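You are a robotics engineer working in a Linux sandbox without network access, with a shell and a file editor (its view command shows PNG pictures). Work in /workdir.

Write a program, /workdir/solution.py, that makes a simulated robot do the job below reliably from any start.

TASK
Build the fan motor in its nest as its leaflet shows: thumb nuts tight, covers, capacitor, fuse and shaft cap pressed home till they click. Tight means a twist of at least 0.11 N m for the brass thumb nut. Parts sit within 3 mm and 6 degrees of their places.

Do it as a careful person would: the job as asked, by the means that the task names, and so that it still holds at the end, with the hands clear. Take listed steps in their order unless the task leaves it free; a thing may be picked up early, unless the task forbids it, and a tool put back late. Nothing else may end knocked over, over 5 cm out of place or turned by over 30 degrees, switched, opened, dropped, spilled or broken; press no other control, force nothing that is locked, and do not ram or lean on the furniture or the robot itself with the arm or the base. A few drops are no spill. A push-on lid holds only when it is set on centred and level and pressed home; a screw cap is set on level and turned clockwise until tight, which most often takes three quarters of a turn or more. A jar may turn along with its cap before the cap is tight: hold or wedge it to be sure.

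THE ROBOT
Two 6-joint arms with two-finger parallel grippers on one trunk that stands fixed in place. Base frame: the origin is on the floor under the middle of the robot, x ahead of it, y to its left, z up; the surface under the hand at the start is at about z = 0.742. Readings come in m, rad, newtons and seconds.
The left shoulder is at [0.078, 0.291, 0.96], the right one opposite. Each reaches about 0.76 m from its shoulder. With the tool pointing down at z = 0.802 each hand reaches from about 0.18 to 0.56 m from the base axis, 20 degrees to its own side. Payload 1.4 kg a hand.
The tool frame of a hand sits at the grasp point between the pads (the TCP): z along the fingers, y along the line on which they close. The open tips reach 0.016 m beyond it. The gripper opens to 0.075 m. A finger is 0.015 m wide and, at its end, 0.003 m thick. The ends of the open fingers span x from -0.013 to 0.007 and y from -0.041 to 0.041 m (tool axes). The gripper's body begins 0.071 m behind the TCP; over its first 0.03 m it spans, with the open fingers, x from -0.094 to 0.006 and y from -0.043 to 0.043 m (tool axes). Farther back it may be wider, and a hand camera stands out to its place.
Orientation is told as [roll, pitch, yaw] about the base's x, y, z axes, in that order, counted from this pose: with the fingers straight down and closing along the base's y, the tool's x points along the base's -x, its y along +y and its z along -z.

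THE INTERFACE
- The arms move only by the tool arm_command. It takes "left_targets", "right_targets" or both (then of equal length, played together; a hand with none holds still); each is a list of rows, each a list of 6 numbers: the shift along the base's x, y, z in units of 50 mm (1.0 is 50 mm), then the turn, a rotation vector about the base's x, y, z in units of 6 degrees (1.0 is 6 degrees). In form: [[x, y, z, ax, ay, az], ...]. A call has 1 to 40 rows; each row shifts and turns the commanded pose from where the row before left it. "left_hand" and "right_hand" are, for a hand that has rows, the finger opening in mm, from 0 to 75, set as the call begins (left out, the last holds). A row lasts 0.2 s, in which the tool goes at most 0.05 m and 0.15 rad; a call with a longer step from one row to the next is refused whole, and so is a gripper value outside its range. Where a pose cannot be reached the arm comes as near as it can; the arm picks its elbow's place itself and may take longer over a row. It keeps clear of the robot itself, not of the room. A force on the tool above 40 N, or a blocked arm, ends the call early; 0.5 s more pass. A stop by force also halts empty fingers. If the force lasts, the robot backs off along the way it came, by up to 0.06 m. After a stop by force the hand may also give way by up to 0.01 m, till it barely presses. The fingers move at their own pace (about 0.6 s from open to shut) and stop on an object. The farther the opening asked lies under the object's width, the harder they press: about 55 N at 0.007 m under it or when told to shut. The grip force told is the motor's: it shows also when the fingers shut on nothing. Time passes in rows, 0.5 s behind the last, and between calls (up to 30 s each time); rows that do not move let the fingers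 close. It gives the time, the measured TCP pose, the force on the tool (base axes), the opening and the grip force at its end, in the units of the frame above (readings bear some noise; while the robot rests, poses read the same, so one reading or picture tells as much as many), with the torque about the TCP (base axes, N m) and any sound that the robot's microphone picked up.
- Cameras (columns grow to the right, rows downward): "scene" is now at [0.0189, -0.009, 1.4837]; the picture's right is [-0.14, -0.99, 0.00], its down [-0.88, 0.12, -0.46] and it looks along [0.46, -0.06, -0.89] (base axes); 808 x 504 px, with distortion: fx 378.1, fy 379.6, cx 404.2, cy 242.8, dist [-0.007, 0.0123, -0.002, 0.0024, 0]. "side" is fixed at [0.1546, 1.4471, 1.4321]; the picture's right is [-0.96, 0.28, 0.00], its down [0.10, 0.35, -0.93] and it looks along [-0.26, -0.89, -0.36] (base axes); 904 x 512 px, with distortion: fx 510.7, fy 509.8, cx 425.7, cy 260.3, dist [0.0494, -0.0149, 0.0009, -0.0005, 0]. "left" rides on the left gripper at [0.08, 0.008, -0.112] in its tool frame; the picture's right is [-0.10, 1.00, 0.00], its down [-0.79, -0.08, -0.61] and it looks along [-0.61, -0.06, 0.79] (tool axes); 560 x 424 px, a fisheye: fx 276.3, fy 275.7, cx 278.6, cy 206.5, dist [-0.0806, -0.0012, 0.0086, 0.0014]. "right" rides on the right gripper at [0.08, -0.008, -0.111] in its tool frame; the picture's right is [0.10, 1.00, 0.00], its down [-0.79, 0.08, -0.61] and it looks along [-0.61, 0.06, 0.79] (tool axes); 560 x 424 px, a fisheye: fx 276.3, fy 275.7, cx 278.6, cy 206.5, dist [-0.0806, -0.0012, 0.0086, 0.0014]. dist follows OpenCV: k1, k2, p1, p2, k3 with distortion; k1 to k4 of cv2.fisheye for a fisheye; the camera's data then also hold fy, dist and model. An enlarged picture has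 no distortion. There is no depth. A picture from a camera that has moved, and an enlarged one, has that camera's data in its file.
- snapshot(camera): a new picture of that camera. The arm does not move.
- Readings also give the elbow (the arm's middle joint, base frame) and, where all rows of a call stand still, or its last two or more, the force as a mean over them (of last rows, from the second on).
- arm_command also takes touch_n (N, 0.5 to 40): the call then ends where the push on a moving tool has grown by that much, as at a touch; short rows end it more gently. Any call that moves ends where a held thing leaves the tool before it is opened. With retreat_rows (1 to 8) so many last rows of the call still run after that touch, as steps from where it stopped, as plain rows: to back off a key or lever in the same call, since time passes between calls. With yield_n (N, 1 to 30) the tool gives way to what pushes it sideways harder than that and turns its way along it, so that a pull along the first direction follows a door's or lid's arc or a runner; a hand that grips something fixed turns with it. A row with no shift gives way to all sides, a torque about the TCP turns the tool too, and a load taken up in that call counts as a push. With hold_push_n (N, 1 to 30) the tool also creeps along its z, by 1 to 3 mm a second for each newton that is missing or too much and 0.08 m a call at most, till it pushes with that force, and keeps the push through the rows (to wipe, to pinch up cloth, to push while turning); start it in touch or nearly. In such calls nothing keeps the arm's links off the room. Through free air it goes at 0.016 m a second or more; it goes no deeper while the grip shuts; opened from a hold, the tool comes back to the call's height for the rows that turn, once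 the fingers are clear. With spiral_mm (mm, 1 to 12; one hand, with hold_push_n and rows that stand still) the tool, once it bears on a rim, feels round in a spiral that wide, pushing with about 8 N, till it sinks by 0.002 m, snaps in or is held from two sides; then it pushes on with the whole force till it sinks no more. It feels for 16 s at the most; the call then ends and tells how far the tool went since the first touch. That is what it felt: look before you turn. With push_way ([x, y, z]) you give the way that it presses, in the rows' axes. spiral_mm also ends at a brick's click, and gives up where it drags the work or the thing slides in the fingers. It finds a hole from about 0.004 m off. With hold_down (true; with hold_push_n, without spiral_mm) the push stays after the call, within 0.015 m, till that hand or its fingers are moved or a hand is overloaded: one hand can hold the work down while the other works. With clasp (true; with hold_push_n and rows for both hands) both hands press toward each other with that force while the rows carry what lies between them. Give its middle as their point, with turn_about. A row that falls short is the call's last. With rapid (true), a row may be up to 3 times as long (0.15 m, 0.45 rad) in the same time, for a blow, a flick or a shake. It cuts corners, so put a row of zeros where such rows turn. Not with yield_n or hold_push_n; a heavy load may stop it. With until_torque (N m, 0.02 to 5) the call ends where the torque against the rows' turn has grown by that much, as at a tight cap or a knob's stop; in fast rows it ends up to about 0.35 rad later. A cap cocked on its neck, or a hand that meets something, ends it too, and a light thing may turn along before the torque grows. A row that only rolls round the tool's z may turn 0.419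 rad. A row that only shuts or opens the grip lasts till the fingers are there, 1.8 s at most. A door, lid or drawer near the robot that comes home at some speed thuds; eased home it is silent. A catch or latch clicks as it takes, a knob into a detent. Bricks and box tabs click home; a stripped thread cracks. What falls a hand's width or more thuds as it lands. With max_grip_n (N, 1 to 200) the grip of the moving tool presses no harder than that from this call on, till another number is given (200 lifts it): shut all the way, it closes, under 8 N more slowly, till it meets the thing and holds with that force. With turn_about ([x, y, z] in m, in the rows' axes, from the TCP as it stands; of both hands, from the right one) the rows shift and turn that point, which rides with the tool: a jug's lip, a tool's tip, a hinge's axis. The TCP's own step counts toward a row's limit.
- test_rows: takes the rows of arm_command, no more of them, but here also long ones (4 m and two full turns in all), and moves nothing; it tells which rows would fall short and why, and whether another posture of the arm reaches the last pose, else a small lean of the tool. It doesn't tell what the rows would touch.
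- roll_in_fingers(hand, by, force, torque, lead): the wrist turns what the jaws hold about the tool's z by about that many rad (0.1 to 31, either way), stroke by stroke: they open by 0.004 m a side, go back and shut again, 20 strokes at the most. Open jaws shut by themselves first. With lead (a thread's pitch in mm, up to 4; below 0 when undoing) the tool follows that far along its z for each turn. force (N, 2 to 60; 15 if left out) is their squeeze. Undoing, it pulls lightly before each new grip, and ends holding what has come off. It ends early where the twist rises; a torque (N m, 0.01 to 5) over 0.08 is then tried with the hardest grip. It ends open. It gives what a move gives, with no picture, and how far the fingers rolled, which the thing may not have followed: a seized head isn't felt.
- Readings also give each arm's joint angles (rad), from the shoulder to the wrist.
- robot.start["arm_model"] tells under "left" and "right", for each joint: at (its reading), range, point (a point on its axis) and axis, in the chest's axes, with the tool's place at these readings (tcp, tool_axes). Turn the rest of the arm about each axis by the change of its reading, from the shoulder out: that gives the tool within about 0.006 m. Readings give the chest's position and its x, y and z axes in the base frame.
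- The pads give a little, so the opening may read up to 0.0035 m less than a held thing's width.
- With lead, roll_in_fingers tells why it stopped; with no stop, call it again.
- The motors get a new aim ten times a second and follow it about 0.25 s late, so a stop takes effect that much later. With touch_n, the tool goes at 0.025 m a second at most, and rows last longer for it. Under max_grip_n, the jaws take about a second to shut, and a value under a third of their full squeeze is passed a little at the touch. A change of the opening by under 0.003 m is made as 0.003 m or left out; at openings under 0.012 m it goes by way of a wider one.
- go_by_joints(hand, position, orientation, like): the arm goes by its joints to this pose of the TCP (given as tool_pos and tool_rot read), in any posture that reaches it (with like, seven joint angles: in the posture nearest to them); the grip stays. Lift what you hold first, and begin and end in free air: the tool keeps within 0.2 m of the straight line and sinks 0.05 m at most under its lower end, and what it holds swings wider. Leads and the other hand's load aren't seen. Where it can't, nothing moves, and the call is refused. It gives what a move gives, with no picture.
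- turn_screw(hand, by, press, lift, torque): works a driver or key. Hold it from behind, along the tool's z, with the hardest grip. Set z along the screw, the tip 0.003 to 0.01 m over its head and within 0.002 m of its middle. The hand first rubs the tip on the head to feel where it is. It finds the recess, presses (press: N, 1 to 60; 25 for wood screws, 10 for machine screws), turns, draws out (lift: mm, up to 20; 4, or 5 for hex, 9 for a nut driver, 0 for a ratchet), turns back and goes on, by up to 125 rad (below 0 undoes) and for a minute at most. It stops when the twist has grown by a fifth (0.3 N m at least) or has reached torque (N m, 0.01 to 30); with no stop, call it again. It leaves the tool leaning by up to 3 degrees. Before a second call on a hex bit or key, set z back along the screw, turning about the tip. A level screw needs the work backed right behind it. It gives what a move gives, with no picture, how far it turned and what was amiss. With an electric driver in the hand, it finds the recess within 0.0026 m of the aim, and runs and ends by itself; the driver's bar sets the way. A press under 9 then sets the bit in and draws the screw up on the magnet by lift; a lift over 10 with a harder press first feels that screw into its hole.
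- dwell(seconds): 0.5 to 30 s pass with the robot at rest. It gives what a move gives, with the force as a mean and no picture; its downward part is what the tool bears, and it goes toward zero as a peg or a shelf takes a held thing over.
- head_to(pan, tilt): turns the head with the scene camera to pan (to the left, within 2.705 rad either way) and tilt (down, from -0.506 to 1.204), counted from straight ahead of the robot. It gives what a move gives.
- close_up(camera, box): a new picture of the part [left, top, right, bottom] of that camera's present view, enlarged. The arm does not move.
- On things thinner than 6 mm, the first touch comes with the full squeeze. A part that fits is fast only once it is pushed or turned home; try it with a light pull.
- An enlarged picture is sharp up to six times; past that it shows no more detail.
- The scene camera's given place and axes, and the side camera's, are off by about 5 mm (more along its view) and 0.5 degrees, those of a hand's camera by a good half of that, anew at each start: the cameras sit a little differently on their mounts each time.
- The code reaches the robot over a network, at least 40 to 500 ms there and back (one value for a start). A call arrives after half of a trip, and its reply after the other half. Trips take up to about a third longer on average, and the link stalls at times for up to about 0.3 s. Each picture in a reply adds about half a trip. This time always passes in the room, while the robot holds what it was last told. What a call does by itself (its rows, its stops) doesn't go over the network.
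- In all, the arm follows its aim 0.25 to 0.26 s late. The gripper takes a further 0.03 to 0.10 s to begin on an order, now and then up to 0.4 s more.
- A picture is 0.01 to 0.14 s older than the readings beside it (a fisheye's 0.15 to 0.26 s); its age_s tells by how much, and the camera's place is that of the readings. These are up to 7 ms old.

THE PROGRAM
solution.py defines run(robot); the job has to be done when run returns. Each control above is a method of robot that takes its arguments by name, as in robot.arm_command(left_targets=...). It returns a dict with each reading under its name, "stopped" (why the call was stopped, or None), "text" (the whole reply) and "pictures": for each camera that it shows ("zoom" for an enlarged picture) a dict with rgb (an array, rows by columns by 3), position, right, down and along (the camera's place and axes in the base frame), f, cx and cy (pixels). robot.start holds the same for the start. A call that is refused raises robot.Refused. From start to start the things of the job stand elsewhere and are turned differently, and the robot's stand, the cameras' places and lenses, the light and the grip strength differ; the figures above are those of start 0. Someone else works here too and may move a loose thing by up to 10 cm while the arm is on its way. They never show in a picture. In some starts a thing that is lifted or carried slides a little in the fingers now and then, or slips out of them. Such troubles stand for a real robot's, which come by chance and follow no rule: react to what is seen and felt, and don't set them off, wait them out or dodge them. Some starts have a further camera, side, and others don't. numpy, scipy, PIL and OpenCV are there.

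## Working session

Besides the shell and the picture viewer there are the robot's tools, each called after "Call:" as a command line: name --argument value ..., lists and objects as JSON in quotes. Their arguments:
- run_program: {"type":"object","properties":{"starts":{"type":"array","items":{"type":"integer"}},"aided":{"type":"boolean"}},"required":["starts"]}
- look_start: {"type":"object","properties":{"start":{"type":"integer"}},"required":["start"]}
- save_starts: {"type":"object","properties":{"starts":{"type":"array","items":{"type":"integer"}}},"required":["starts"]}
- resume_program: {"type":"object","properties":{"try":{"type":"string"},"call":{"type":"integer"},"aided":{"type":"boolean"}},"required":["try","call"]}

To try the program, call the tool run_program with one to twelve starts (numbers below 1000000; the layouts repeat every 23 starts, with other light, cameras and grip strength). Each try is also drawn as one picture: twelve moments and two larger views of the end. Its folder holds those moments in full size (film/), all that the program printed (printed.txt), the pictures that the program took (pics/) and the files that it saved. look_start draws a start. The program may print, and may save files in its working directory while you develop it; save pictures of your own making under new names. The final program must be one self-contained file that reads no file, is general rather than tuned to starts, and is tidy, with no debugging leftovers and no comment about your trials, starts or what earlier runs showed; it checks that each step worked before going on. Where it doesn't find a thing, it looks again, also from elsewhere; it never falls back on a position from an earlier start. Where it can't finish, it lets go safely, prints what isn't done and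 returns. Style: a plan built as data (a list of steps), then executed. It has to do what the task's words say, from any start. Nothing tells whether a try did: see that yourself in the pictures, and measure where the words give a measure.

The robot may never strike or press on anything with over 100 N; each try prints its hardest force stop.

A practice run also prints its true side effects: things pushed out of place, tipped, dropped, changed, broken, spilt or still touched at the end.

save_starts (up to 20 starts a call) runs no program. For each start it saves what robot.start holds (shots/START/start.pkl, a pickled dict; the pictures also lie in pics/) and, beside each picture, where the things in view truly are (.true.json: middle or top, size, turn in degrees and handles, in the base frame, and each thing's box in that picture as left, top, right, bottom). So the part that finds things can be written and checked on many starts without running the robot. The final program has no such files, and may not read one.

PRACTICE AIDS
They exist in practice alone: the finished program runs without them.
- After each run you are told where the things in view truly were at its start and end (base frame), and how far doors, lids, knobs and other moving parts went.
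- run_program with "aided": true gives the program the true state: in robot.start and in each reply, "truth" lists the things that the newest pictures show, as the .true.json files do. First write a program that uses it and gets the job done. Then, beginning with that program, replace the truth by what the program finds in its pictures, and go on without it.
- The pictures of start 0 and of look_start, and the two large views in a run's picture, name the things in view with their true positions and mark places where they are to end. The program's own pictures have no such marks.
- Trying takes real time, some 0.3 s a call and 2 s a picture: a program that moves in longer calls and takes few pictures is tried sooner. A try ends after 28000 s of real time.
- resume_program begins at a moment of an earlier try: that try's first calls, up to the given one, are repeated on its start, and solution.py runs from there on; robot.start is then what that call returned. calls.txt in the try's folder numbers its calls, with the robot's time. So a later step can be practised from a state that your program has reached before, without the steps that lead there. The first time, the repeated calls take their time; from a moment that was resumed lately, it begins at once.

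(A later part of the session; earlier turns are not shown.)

```bash
cd /workdir; cat src/45_arm.py src/35_survey.py
```

```text
# ---------------------------------------------------------------- an arm

class Arm:
    """An arm's joints, from the base to the wrist's roll, and its commands."""

    LINKS = [(2, (0.02, 0, 0)), (1, (0, 0, 0.264)), (1, (0.245, 0, 0.06)), (1, (0.074, 0, 0)),
             (2, (0, 0, 0)), (0, (0.1662, 0, -0.044))]
    TOOL = spin(1, np.pi / 2)
    LOW = np.array([-1.9, -0.7, -1.17, -1.53, -1.53, -2.05])
    HIGH = np.array([1.9, 2.0, 1.47, 1.53, 1.53, 2.05])
    STIFFNESS = np.array([80, 80, 80, 10, 10, 10.0])

    def __init__(self, robot, side):
        self.robot, self.side = robot, side
        self.sign = 1 if side == "left" else -1
        self.base = np.array([0.06, 0.3 * self.sign, 0.9604])
        self.rest = np.array([1.35 * self.sign, -0.03, 0.21, 1.39, 0, 0])
        self.sounds = ""
        self.read(robot.start)
        self.aim, self.sent = self.q, self.reading

    def read(self, reply):
        turn = Rotation.from_euler("xyz", reply[self.side + "_tool_rot"]).as_matrix() @ DOWN
        self.reading = pose(reply[self.side + "_tool_pos"], turn)
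        self.q = self.solve(self.reading)
        self.wrench = np.r_[reply[self.side + "_ft_force"], reply[self.side + "_torque"]]
        self.width, self.squeeze = reply[self.side + "_gripper_width"], reply[self.side + "_grasp_force"]
        self.sounds += "".join(line for line in reply.get("text", "").splitlines() if line.startswith("heard"))
        self.reply = reply

    def chain(self, q):
        """The places and axes of the joints, the TCP's place last, and the tool's pose."""
        turn, places, axes = np.eye(3), [np.broadcast_to(self.base, q.shape[:-1] + (3,))], []
        for k, (axis, link) in enumerate(self.LINKS):
            turn = turn @ spin(axis, q[..., k])
            axes.append(turn[..., axis])
            places.append(places[-1] + turn @ link)
        tool = np.broadcast_to(np.eye(4), q.shape[:-1] + (4, 4)).copy()
        tool[..., :3, :3], tool[..., :3, 3] = turn @ self.TOOL, places[-1]
        return np.stack(places, -2), np.stack(axes, -2), tool

    def tool(self, q):
        return self.chain(q)[2]

    def solve(self, tool, least_bend=0.0):
        """The joints for tool poses; out of reach, the elbow comes out as straight as it may be."""
        turn = tool[..., :3, :3] @ self.TOOL.T
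        wrist = tool[..., :3, 3] - turn @ self.LINKS[5][1] - self.base
        yaw = np.arctan2(wrist[..., 1], wrist[..., 0])
        turn = spin(2, -yaw) @ turn
        pitch = np.arctan2(-turn[..., 2, 0], turn[..., 0, 0])
        out = np.hypot(wrist[..., 0], wrist[..., 1]) - 0.02 - 0.074 * np.cos(pitch)
        up = wrist[..., 2] + 0.074 * np.sin(pitch)
        upper, fore = 0.264, np.hypot(0.245, 0.06)
        bend = np.arccos(np.clip((out ** 2 + up ** 2 - upper ** 2 - fore ** 2) / (2 * upper * fore), -1, 1))
        bend = np.maximum(bend, least_bend)
        shoulder = np.arctan2(out, up) - np.arctan2(fore * np.sin(bend), upper + fore * np.cos(bend))
        elbow = bend - np.arctan2(0.245, 0.06)
        return np.stack([yaw, shoulder, elbow, pitch - shoulder - elbow, np.arcsin(np.clip(turn[..., 1, 0], -1, 1)),
                         np.arctan2(-turn[..., 1, 2], turn[..., 1, 1])], -1)

    def slack(self, q):
        """How far the joints are from their nearest limit."""
        return np.minimum(q - self.LOW, self.HIGH - q).min(-1)

    def jacobian(self, q, point=(0, 0, 0)):
        places, axes, tool = self.chain(q)
        return np.c_[np.cross(axes, carry(tool, np.array(point)) - places[:-1]), axes].T

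    def forcing(self, q, force, point, torque=(0, 0, 0)):
        """What to add to the joints' aim so that a point of the tool pushes with a force."""
        return self.jacobian(q, point).T @ np.r_[force, torque] / self.STIFFNESS

    def rows(self, aims):
        """Rows of arm_command through these joint aims, with more put in where a step is too long."""
        rows = []
        for aim in aims:
            for count in itertools.count(1):
                poses = np.r_[[self.sent], self.tool(np.linspace(self.aim, aim, count + 1)[1:])]
                shifts = np.diff(poses[:, :3, 3], axis=0)
                turns = vector_of(poses[1:, :3, :3] @ poses[:-1, :3, :3].transpose(0, 2, 1))
                if np.linalg.norm(shifts, axis=1).max() < 0.047 and np.linalg.norm(turns, axis=1).max() < 0.145:
                    break
            rows += np.c_[shifts / 0.05, turns / (6 * DEG)].tolist()
            self.aim, self.sent = aim, poses[-1]
        return rows

    def follow(self, path, opening=None, **options):
        """Runs through joint places, a row each at least; returns why it was stopped, if it was."""
        rows = self.rows(np.clip(path, self.LOW - [0, 0.3, 0.1, 0, 0, 0], self.HIGH))
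        if opening is not None:
            options[self.side + "_hand"] = float(np.clip(opening / MM, 0, 75))
        for k in range(0, len(rows), 40):
            self.read(self.robot.arm_command(**{self.side + "_targets": rows[k:k + 40]}, **options))
            if stopped := self.reply["stopped"]:
                self.anchor()
                return stopped
        return None

    def anchor(self):
        """Makes the present pose the commanded one, which a stop leaves known only roughly."""
        self.aim, self.sent = self.q, self.reading
        with contextlib.suppress(self.robot.Refused):
            self.read(self.robot.go_by_joints(hand=self.side, position=self.reply[self.side + "_tool_pos"],
                                              orientation=self.reply[self.side + "_tool_rot"],
                                              like=self.reply[self.side + "_joint angles"]))


# ---------------------------------------------------------------- finding things

def stitch(pictures):
    """One picture from enlarged parts of the same view, exposed like the darkest; and what is white in each part."""
    f = pictures[0]["f"]
    centres = [np.array([p["cx"], p["cy"]]) * f / p["f"] for p in pictures]
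    centre = np.max(centres, 0)
    size = np.max([centre - c + np.array(p["rgb"].shape[1::-1]) * f / p["f"] for p, c in zip(pictures, centres)], 0)
    layers = [cv2.warpAffine(p["rgb"], np.c_[np.eye(2) * f / p["f"], centre - c], (int(size[0]) - 1, int(size[1]) - 1))
              for p, c in zip(pictures, centres)]
    covered = [cv2.erode(np.uint8(layer.max(-1) > 0), np.ones((3, 3))) > 0 for layer in layers]
    links, ratios = [np.ones(len(layers))], [0.0]
    for i, j in itertools.combinations(range(len(layers)), 2):
        a, b = (layer[covered[i] & covered[j]].ravel() for layer in (layers[i], layers[j]))
        fair = (np.minimum(a, b) > 30) & (np.maximum(a, b) < 230)
        if fair.sum() > 1000:
            links.append(np.eye(len(layers))[i] - np.eye(len(layers))[j])
            ratios.append(np.log(a[fair].mean() / b[fair].mean()))
    exposures = np.linalg.lstsq(np.array(links), ratios, rcond=None)[0]
    shares, rgb = np.exp(exposures.min() - exposures), np.zeros_like(layers[0])
    for k in np.argsort(shares):
        rgb[covered[k]] = layers[k][covered[k]] * shares[k]
    return dict(pictures[0], rgb=rgb, cx=centre[0], cy=centre[1]), 255 * shares


def white_balance(rgb):
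    """The gains that give the green work mat its plain colour."""
    pixels = rgb[::3, ::3].reshape(-1, 3).astype(np.float32)
    green = pixels[(pixels[:, 1] > 1.1 * pixels[:, 0]) & (pixels[:, 1] > 1.1 * pixels[:, 2]) & (pixels[:, 1] > 40)]
    return np.float32(MAT) / np.median(green, 0) if len(green) > 200 else np.ones(3, np.float32)


def shades(rgb):
    """Two measures of hue and a weak one of brightness."""
    log = np.log(np.float32(rgb) + 8)
    return np.stack([log[..., 0] - log[..., 1], log[..., 2] - log[..., 1], log[..., 1] * 0.5], -1)


@dataclass(eq=False)
class Sighting:
    kind: Kind
    pose: np.ndarray
    score: float

    @property
    def middle(self):
        return carry(self.pose, self.kind.bulk.middle)

    def meets(self, other):
        """Whether the other's middle lies within this one's bulk, as seen from above."""
        local = carry(inverse(self.pose), np.r_[other.middle[:2], self.middle[2]])
        return (self.kind.bulk.planes @ np.r_[local, 1]).max() < 5 * MM


def best_of(sightings, wanted):
    """Sightings for a list of kinds, the surest first; no two take up the same room."""
    found, wanted = [], list(wanted)
    for one in sorted(sightings, key=lambda one: -one.score):
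        apart = not any(one.meets(other) or other.meets(one) for other in found)
        if one.score > 0.15 and one.kind in wanted and apart:
            found.append(one)
            wanted.remove(one.kind)
    return found


class Survey:
    """A view laid out flat on the table, and the search for things in it."""

    CELL = 2 * MM

    def __init__(self, view, whites=(255,)):
        gains = white_balance(view.rgb)
        self.view, self.whites = view, np.outer(np.unique(np.round(whites, -1)), gains)
        self.shade = shades(cv2.GaussianBlur(view.rgb, (0, 0), 0.8) * gains)
        x, y = np.meshgrid(np.arange(0.1, 0.95, self.CELL), np.arange(-0.8, 0.8, self.CELL), indexing="ij")
        self.cells = np.stack([x, y, np.full_like(x, TABLE_Z)], -1)
        self.pixels = view.project(self.cells)
        self.seen = view.holds(self.pixels, 2) & (view.depth(self.cells) > 0.02)
        self.flat = self.flatten(self.shade)
        self.mat = self.likeness(self.flat, GREEN, BROWN) * self.seen

    def likeness(self, shade, *colours):
        """How well, from 0 to 1, each shade lies in the range of one of the colours, overexposed or not."""
        best, glaring = 0, [np.minimum(np.outer((0.8, 1.05), bright), white)
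                            for _, bright in colours for white in self.whites if (bright > white).any()]
        for colour in (*colours, *glaring):
            dark, bright = shades(colour)
            along = np.clip((shade[..., 2:] - dark[2]) / max(bright[2] - dark[2], 1e-3), 0, 1)
            width = 0.06 + 0.1 * np.linalg.norm(dark[:2])
            best = np.maximum(best, np.exp(-0.5 * ((shade - dark - along * (bright - dark)) ** 2).sum(-1) / width ** 2))
        return best

    def flatten(self, image):
        return self.view.sample(image, self.pixels)

    def blur(self, image, width):
        size = (2 * round(width / self.CELL) + 1,) * 2
        return cv2.blur(cv2.blur(cv2.blur(np.float32(image), size), size), size).clip(0)

    def blobs(self, masks, radius, count, alone=True):
        """The pixels where some masks of the flat map gather most, at a size and with the mat round them."""
        score = np.prod([self.blur(mask, radius * 0.9) for mask in masks], 0) ** (1 / len(masks))
        if alone:
            around = self.blur(np.minimum(self.mat * 2, 1), radius * 0.6 + 0.02)
            score = (score - 0.5 * self.blur(np.max(masks, 0), radius * 2) / len(masks) ** 2) * around ** 2
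        size = 2 * int(radius / self.CELL) + 1
        rows, cols = np.nonzero((score == cv2.dilate(score, np.ones((size, size)))) & (score > 0.005))
        order = np.argsort(-score[rows, cols])[:count]
        return list(self.pixels[rows[order], cols[order]])

    def plausible(self, kind, T, others):
        """How much the picture has the kind's colours inside its outline, and the mat round it."""
        inside, covered = self.view.silhouette([(kind.solids, T)]), self.view.silhouette(others)
        u, v, w, h = cv2.boundingRect(inside)
        box = np.s_[max(v - 12, 0):v + h + 12, max(u - 12, 0):u + w + 12]
        shade, inside, free = self.shade[box], inside[box], covered[box] == 0
        rim = (cv2.dilate(inside, np.ones((15, 15))) > cv2.dilate(inside, np.ones((5, 5)))) & free
        inside = (inside > 0) & free
        if inside.sum() < 30 or rim.sum() < 30:
            return 0.0
        own, mat = self.likeness(shade, *kind.colours), self.likeness(shade, GREEN, BROWN)
        return min(1, own[inside].mean() / 0.55) * min(1, mat[rim].mean() / 0.35) * (1 - 0.6 * own[rim].mean())

    def examine(self, kind, pixel, others, attitudes, leniency=0.0):
        """The best fit of the kind near a pixel, standing or lying and at any turn."""
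        view, guesses, reach = self.view, [], 0.007 + 0.6 * kind.bulk.half.min()
        for lying in attitudes:
            level = carry(kind.resting((0, 0), 0, lying), kind.bulk.middle)[2]
            place = view.onto_level(pixel, level)
            prior = spread((10, 10, 0.3), (0.2, 0.2, 8))
            if lying and kind.height > 0.1:
                prior = spread((10, 10, 2), 9)
            period = 2 * np.pi / (max(kind.turns, 1) if not lying else 1 if len(kind.solids) > 1 else 2)
            step = np.clip(0.005 / kind.radius, 5 * DEG, 15 * DEG)
            yaws = np.arange(0, period, step) if lying or kind.turns else [0.0]
            tries = []
            for yaw in yaws:
                T = kind.resting(place, yaw, lying)
                score, twist = view.shifts([(kind.solids, T)], others, place, prior, reach, 1)[0]
                tries.append((score, moved(T, twist[:3]), prior))
            guesses += sorted(tries, key=lambda one: -one[0])[:3]
        sightings = []
        for _, T, prior in guesses:
            fit = view.fit([(kind.solids, T)], others, carry(T, kind.bulk.middle), prior)
            T = fit.motion @ T
            colour = leniency + (1 - leniency) * self.plausible(kind, T, others)
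            usual = kind.lies if T[2, 2] < 0.7 else kind.stands
            sightings.append(Sighting(kind, T, fit.support ** 2 * colour * (1 if usual else 0.6)))
        best = max(sightings, key=lambda one: one.score)
        if kind.marks and best.score > 0.1:
            T = view.right_way_round(kind, best.pose)
            best.pose = view.fit([(kind.solids, T)], others, best.middle, spread((3, 3, 0.3), (0.2, 0.2, 4))).motion @ T
        return best

    def leaflet(self, nest):
        """The pose of the leaflet behind the nest: its foot runs along x, and it leans toward y."""
        paper = self.blur(self.likeness(self.flat, PAPER) * self.seen, 3 * MM)
        facing = spin(2, 0 if nest[0, 1] > 0 else np.pi)

        def step(T, along):
            cells = [(carry(T, np.c_[along, np.full((len(along), 2), (y, 0))]) - self.cells[0, 0]) / self.CELL
                     for y in (8 * MM, -8 * MM)]
            behind, before = (self.view.sample(paper, c[:, 1::-1]) for c in cells)
            return behind - before

        feet = (nest @ pose(turn=facing) @ pose((0, back, 0), spin(2, turn * DEG))
                for back in np.arange(0.07, 0.35, 0.004) for turn in range(-15, 16, 2))
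        foot = max(feet, key=lambda T: step(T, np.linspace(-0.12, 0.2, 30)).sum())
        along = np.arange(-0.45, 0.45, 0.005)
        return foot @ pose((along[np.argmax(np.convolve(step(foot, along), np.ones(85), "same"))], 0, 0))

    def find(self, wanted, others, area, doubts=(), thorough=False):
        """Sightings for a list of kinds.

        Doubts are pairs of a kind and a place where it was sought in vain. A thorough search tries whatever
        is not mat, in any attitude, and goes less by colour.
        """
        area = area & self.seen & (self.flatten(self.view.silhouette(others)) == 0)
        sightings = []
        for kind in dict.fromkeys(wanted):
            radius, count = kind.bulk.half.mean(), wanted.count(kind) + 4
            pixels = self.blobs([self.likeness(self.flat, colour) * area for colour in kind.colours], radius, count, kind is not NEST)
            if thorough:
                odd = self.blobs([np.maximum(1 - 2 * self.mat, 0) * area], radius, count + 3)
                sightings += [self.examine(kind, pixel, others, (0, 1), 0.35) for pixel in pixels + odd]
            else:
                attitudes = [lying for lying in (0, 1) if (kind.lies if lying else kind.stands)]
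                sightings += [self.examine(kind, pixel, others, attitudes) for pixel in pixels]
        for one, (kind, place) in itertools.product(sightings, doubts):
            one.score *= 0.4 if one.kind is kind and np.linalg.norm(one.middle - place) < 15 * MM else 1
        found = best_of(sightings, wanted)
        for one in sightings:
            larger = [(other.kind.solids, other.pose) for other in found if other.kind.radius > 2 * one.kind.radius]
            one.score *= 1 if self.view.visible(one.middle[None], larger)[0] else 0.3
        return best_of(sightings, wanted)
```

```bash
cd /workdir; cat src/30_vision.py src/75_screw.py
```

```text
# ---------------------------------------------------------------- fitting solids to a picture

def camera_of(picture):
    axes = np.array([picture["right"], picture["down"], picture["along"]]).T
    return pose(picture["position"], Rotation.from_matrix(axes).as_matrix())


class View:
    """An enlarged picture and the pose of its camera. Bodies are pairs of solids and a pose."""

    TONES = np.array([[0.33, 0.34, 0.33], [0.9, -0.9, 0.0], [0.35, 0.35, -0.7]], np.float32)
    RIM = 48

    def __init__(self, picture, camera):
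        self.rgb, self.f = picture["rgb"], picture["f"]
        self.centre = np.array([picture["cx"], picture["cy"]])
        self.size = np.array(self.rgb.shape[1::-1])
        self.camera = camera
        exposure = np.float32(np.clip(95 / (np.median(self.rgb[::4, ::4].mean(-1)) + 1), 0.9, 2))
        self.tones = cv2.GaussianBlur(self.rgb * exposure, (0, 0), 1.0) @ self.TONES.T
        self.responses = {}

    @property
    def eye(self):
        return self.camera[:3, 3]

    def depth(self, points):
        return (points - self.eye) @ self.camera[:3, 2]

    def project(self, points):
        local = (points - self.eye) @ self.camera[:3, :3]
        return self.centre + self.f * local[..., :2] / np.maximum(local[..., 2:], 1e-3)

    def holds(self, pixels, margin=0):
        return ((pixels > margin) & (pixels < self.size - 1 - margin)).all(-1)

    def onto_level(self, pixels, z):
        rays = np.concatenate([(pixels - self.centre) / self.f, np.ones_like(pixels[..., :1])], -1)
        rays = rays @ self.camera[:3, :3].T
        return self.eye + rays * (z - self.eye[2]) / rays[..., 2:]

    @staticmethod
    def sample(image, pixels):
        grid = pixels.astype(np.float32).reshape(len(pixels), -1, 2)
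        out = cv2.remap(image, grid, None, cv2.INTER_LINEAR, borderMode=cv2.BORDER_REPLICATE)
        return out.reshape(pixels.shape[:-1] + image.shape[2:])

    def visible(self, points, bodies, slack=0.9 * MM):
        seen = self.holds(self.project(points), 4)
        for solids, T in bodies:
            back = inverse(T)
            eye, local = carry(back, self.eye), carry(back, points)
            for solid in solids:
                seen[seen] = ~solid.hides(eye, local[seen], slack)
        return seen

    def silhouette(self, bodies):
        mask = np.zeros(self.rgb.shape[:2], np.uint8)
        for solids, T in bodies:
            for solid in solids:
                corners = carry(T, solid.corners)
                corners = corners[self.depth(corners) > 0.01]
                if len(corners) > 2:
                    cv2.fillConvexPoly(mask, cv2.convexHull(self.project(corners).round().astype(np.int32)), 1)
        return mask

    def marked(self, kind, T):
        """How much more than a shaded face the kind's marks stand out from its colour, if it has this pose."""
        places, normals = (np.array(column, float) for column in zip(*kind.marks))
        places, normals = carry(T, places * MM), normals @ T[:3, :3].T
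        facing = (normals * unit(self.eye - places)).sum(1)
        if facing.max() < 0.15:
            return 0.0
        own = np.median(self.sample(self.tones, self.project(carry(T, kind.skin * 0.7 + kind.middle * 0.3)))[:, 0])
        seen = self.sample(self.tones, self.project(places[facing > 0.15]))[:, 0]
        return (np.sqrt(np.mean(((seen - own) / (own + 20)) ** 2)) - 0.54) * facing.max()

    def right_way_round(self, kind, T):
        """Of the ways in which a marked thing could lie within the same outline, the one that its marks show."""
        ways = 4 if abs(kind.height / 2 - kind.bulk.half[1]) < 2 * MM else 2
        turned = [motion(np.r_[0, 0, 0, UP * 2 * np.pi * k / ways], carry(T, kind.middle)) @ T for k in range(ways)]
        return T if T[2, 2] > 0.7 else max(turned, key=lambda one: self.marked(kind, one))

    def edges(self, bodies, others=(), gap=7):
        """Points and tangents of the visible edges of the bodies, some `gap` pixels apart."""
        points, tangents = [np.zeros((0, 3))], [np.zeros((0, 3))]
        for solids, T in bodies:
            eye = carry(inverse(T), self.eye)
            for solid in solids:
                step = gap * max(np.linalg.norm(solid.middle - eye), 0.05) / self.f
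                p, t = solid.edges(eye, min(step, max(4 * MM, solid.radius / 4)))
                points.append(carry(T, p))
                tangents.append(t @ T[:3, :3].T)
        points, tangents = np.vstack(points), np.vstack(tangents)
        seen = self.visible(points, [*bodies, *others])
        return points[seen], tangents[seen]

    def normals(self, points, tangents):
        pixels = self.project(points)
        along = unit(self.project(points + 1e-4 * tangents) - pixels)
        return pixels, along @ np.array([[0, 1], [-1, 0]])

    def crossings(self, pixels, normals, reach):
        """Offsets and weights of the picture's edges along each normal."""
        steps = np.arange(-reach - 2, reach + 3)
        along = normals @ np.array([[0, -1], [1, 0]])
        grid = (pixels[:, None, None] + steps[None, :, None, None] * normals[:, None, None]
                + np.array([-2.5, 0, 2.5])[None, None, :, None] * along[:, None, None])
        strip = self.sample(self.tones, grid)
        profile = strip.mean(2)
        slope = np.linalg.norm(profile[:, 2:] - profile[:, :-2], axis=-1) / 2
        sideways = np.linalg.norm(strip[:, 2:-2, 2] - strip[:, 2:-2, 0], axis=-1) / 5
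        left, mid, right = slope[:, :-2], slope[:, 1:-1], slope[:, 2:]
        peak = (mid > left) & (mid >= right)
        offsets = steps[2:-2] + np.where(peak, (right - left) / np.maximum(2 * (2 * mid - left - right), 1e-6), 0)
        weights = peak * mid ** 2 / (mid ** 2 + 3.0 ** 2 + (3 * sideways) ** 2) * (mid / (mid + 6)) ** 0.5
        return offsets, weights

    def response(self, shrink):
        """Edge strength in eight directions on a picture shrunk by a whole factor."""
        if shrink not in self.responses:
            w, h = self.size // shrink
            small = cv2.resize(self.tones[:h * shrink, :w * shrink], (w, h), interpolation=cv2.INTER_AREA)
            dx, dy = (cv2.Sobel(small, cv2.CV_32F, k, 1 - k) / 8 for k in (1, 0))
            xx, xy, yy = (dx * dx).sum(-1), (dx * dy).sum(-1), (dy * dy).sum(-1)
            c, s = np.cos(np.arange(8) * np.pi / 8), np.sin(np.arange(8) * np.pi / 8)
            maps = [(a * a * xx + 2 * a * b * xy + b * b * yy) / (xx + yy + 16) for a, b in zip(c, s)]
            maps = [(m ** 3).astype(np.float32) for m in maps]
            self.responses[shrink] = [np.pad(m - 0.7 * cv2.blur(m, (9, 9)), self.RIM) for m in maps]
        return self.responses[shrink]

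    def shifts(self, bodies, others, about, prior, reach, count=3):
        """The best few twists, pure shifts within reach, that lay the edges on the picture's; with scores."""
        points, tangents = self.edges(bodies, others, 8)
        if len(points) < 8:
            return [(0.0, np.zeros(6))]
        scale = np.median(self.depth(points)) / self.f
        shrink = int(np.clip(round(reach / scale / 16), 1, 5))
        r = min(int(reach / scale / shrink) + 1, self.RIM - 1)
        pixels, normals = self.normals(points, tangents)
        maps = self.response(shrink)
        bins = np.round(heading(normals.T) / (np.pi / 8)).astype(int) % 8
        score = np.zeros((2 * r + 1, 2 * r + 1), np.float32)
        for (u, v), b in zip(((pixels + 0.5) / shrink).astype(int) + self.RIM - r, bins):
            score += maps[b][v:v + 2 * r + 1, u:u + 2 * r + 1]
        rows, cols = np.nonzero(score == cv2.dilate(score, np.ones((5, 5))))
        order = np.argsort(-score[rows, cols])[:count]
        ray = (about - self.eye) / self.depth(about)
        across = self.camera[:3, :2] - np.outer(self.camera[:3, 2], ray @ self.camera[:3, :2])
        blend = prior[:3, :3] @ across @ np.linalg.inv(across.T @ prior[:3, :3] @ across) * scale * shrink
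        return [(score[v, u] / len(points) ** 0.7, np.r_[blend @ [u - r, v - r], 0, 0, 0])
                for v, u in zip(rows[order], cols[order]) if score[v, u] >= min(0.6 * score.max(), score.max())]

    def settle(self, bodies, others, about, prior, twist, widths):
        """Draws the bodies' edges onto the picture's, from a twist, with ever narrower windows."""
        information = np.linalg.inv(prior)
        for width in widths:
            start = motion(twist, about)
            points, tangents = self.edges([(s, start @ T) for s, T in bodies], others)
            if len(points) < 8:
                return Fit(np.eye(4), about, np.zeros((6, 6)), 0.0, 0)
            pixels, normals = self.normals(points, tangents)
            offsets, weights = self.crossings(pixels, normals, int(3 * width) + 2)
            local = (points - self.eye) @ self.camera[:3, :3]
            pull = np.c_[normals, -(normals * local[:, :2]).sum(1) / local[:, 2]] * self.f / local[:, 2:]
            pull = pull @ self.camera[:3, :3].T
            rates = np.c_[pull, np.cross(points - about - twist[:3], pull)]
            step = np.zeros(6)
            for _ in range(5):
                match = weights * np.exp(-0.5 * ((offsets - (rates @ step)[:, None]) / width) ** 2)
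                total = match.sum(1)
                trust = total / (total + 0.15) * min(1, 60 / len(points)) ** 0.5 / max(width, 1) ** 2
                aim = (match * offsets).sum(1) / np.maximum(total, 1e-9)
                gain = rates.T @ (rates * trust[:, None])
                step = np.linalg.solve(gain + information, rates.T @ (trust * aim) - information @ twist)
            twist = twist_of(motion(step, about + twist[:3]) @ start, about)
        return Fit(motion(twist, about), about, gain, float(np.minimum(total / 0.5, 1).mean()), len(points))

    def fit(self, bodies, others, about, prior, search=0.0):
        """The rigid motion, with covariance `prior` about a point, that fits the bodies to the picture."""
        starts = [np.zeros(6)]
        if search:
            ray, scored = unit(about - self.eye), []
            for way in (np.r_[ray, 0, 0, 0], np.r_[0, 0, 0, ray]):
                step = 1.3 * prior @ way / np.sqrt(way @ prior @ way)
                starts += [step, -step]
            for start in starts:
                tried = [(solids, motion(start, about) @ T) for solids, T in bodies]
                scored += [(score, start + shift)
                           for score, shift in self.shifts(tried, others, about + start[:3], prior, search, 2)]
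            starts = [start for _, start in sorted(scored, key=lambda one: -one[0])[:3]]
        fits = [self.settle(bodies, others, about, prior, start, (6, 4, 2.5, 1.6, 1.1)) for start in starts]
        return max(fits, key=lambda fit: fit.support * fit.count ** 0.3)


@dataclass
class Fit:
    motion: np.ndarray
    about: np.ndarray
    gain: np.ndarray
    support: float
    count: int



# ---------------------------------------------------------------- screwing a nut down

TIGHT = 0.125       # N m
THREAD_PITCH = 0.8 * MM
NUT_OPENING = 26 * MM
STROKE_STEP = 7.5 * DEG
BRIEF_SHAKE = np.array([1.5, 1.5, -1.3, -1.3, 1, 1, -0.6, -0.6, 0])


def widest_stroke(bench, nut, seat):
    """The hand that can turn a nut farthest in one go, its pose at the stroke's start, and the stroke's angle."""
    grasps, yaws = grasps_of(nut.kind), np.arange(np.pi, -np.pi, -STROKE_STEP / 2)
    obstacles = bench.obstacles([nut])
    obstacles = obstacles[(obstacles[:, 2] > seat[2] + 2 * MM) & (np.linalg.norm((obstacles[:, :3] - seat)[:, :2], axis=1) > 4 * MM)]
    best = -np.inf, None, None, 0
    for hand, lean in itertools.product(bench.hands, range(17)):
        tools = np.array([pose(seat, spin(2, heading(seat - hand.base) + yaw)) @ grasps.tools[33 + lean] for yaw in yaws])
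        reached = hand.reaches(np.array([tools, pose(UP * 0.03) @ tools]), 0.08).all(0)
        gaps = np.array([ok and clearance(gripper(NUT_OPENING), tool, obstacles, 0.005) for ok, tool in zip(reached, tools)])
        for least, risk in ((4 * MM, 0), (1.5 * MM, 0.4)):
            for run in np.split(np.arange(len(gaps)), np.nonzero(np.diff(gaps > least))[0] + 1):
                run = run[max(0, len(run) - 49) // 2:][:49]
                merit = np.log(len(run)) - 0.02 * lean - 0.25 * (hand is not nut.fitting.hand) - risk
                if gaps[run[0]] > least and len(run) > 4 and merit > best[0]:
                    best = merit, hand, tools[run[0]], (len(run) - 1) * STROKE_STEP / 2
    if best[1] is None:
        raise Trouble("no hand can turn the nut")
    return best[1:]


def turn_nut(hand, start, seat, sweep, angle):
    """Strokes a nut clockwise by an angle, or till the fingers slip on it; gives the twist that it then bears."""
    def arc(end, step):
        return hand.joints(np.array([motion(np.r_[0, 0, 0, -UP * turn], seat) @ start for turn in np.linspace(0, end, round(end / step) + 1)]))

    def stroke(opening, legs):
        """Turns leg by leg, opens and goes back; gives the twist after each leg, or nothing if the hold was bad."""
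        twists = []
        for _ in range(3):
            if np.linalg.norm((hand.true() - start)[:3, 3]) > 4 * MM:
                hand.settle(whole[:1])
        for leg in legs:
            if hand.move(leg, opening) or abs(hand.width - max(opening, 17 * MM)) > 2 * MM:
                break
            twists.append(hand.wrench[5])
        back = whole[np.abs(whole - hand.q).sum(1).argmin()::-1]
        hand.settle([*[hand.aim - hand.bias(hand.aim)] * len(legs[:3]), *back], NUT_OPENING, BRIEF_SHAKE)
        return twists

    whole, steps, firm = arc(sweep, STROKE_STEP), arc(min(sweep, 32 * DEG), 4 * DEG)[:, None], 0
    for _ in range(int(angle / sweep) + 1):
        twists = stroke(0, [whole])
        if not twists:
            return 0
        firm = firm + 1 if twists[0] > 0.09 else 0
        if firm == 2:
            break
    idle, loaded = stroke(NUT_OPENING, steps[::2])[1:], stroke(0, steps)[3:]
    return np.mean(loaded) - np.mean(idle) if idle and loaded else 0


def screw_down(bench, nut, seat):
    """Turns a nut until it is tight, and sees between whiles how far it has gone down."""
    hand, start, sweep = widest_stroke(bench, nut, seat)
    if not hand.calibrated:
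        calibrate(bench, hand)
    over, twist = moved(start, UP * 0.024), 0
    travel(bench, hand, over, NUT_OPENING)
    for _ in range(8):
        bench.orient(hand)
        bench.belief.loosen(nut, spread((0.1, 0.1, 3), 0.3))
        if not bench.look(hand, nut, doubt=spread((0.5, 0.5, 3), 2)):
            raise Trouble("the nut is not on its post")
        height = bench.pose(nut)[2, 3] - seat[2]
        if twist > TIGHT and height < 1.5 * MM:
            return
        hand.settle(hand.line(start, 6 * MM))
        twist = turn_nut(hand, start, seat, sweep, 2 * np.pi * (max(height, 0) / THREAD_PITCH + 2))
        lifted = moved(hand.true(), UP * (over - hand.true())[2, 3])
        hand.settle([*hand.line(lifted, 6 * MM), *hand.line(over, 0.01, lifted)])
    raise Trouble("the nut does not come tight")
```

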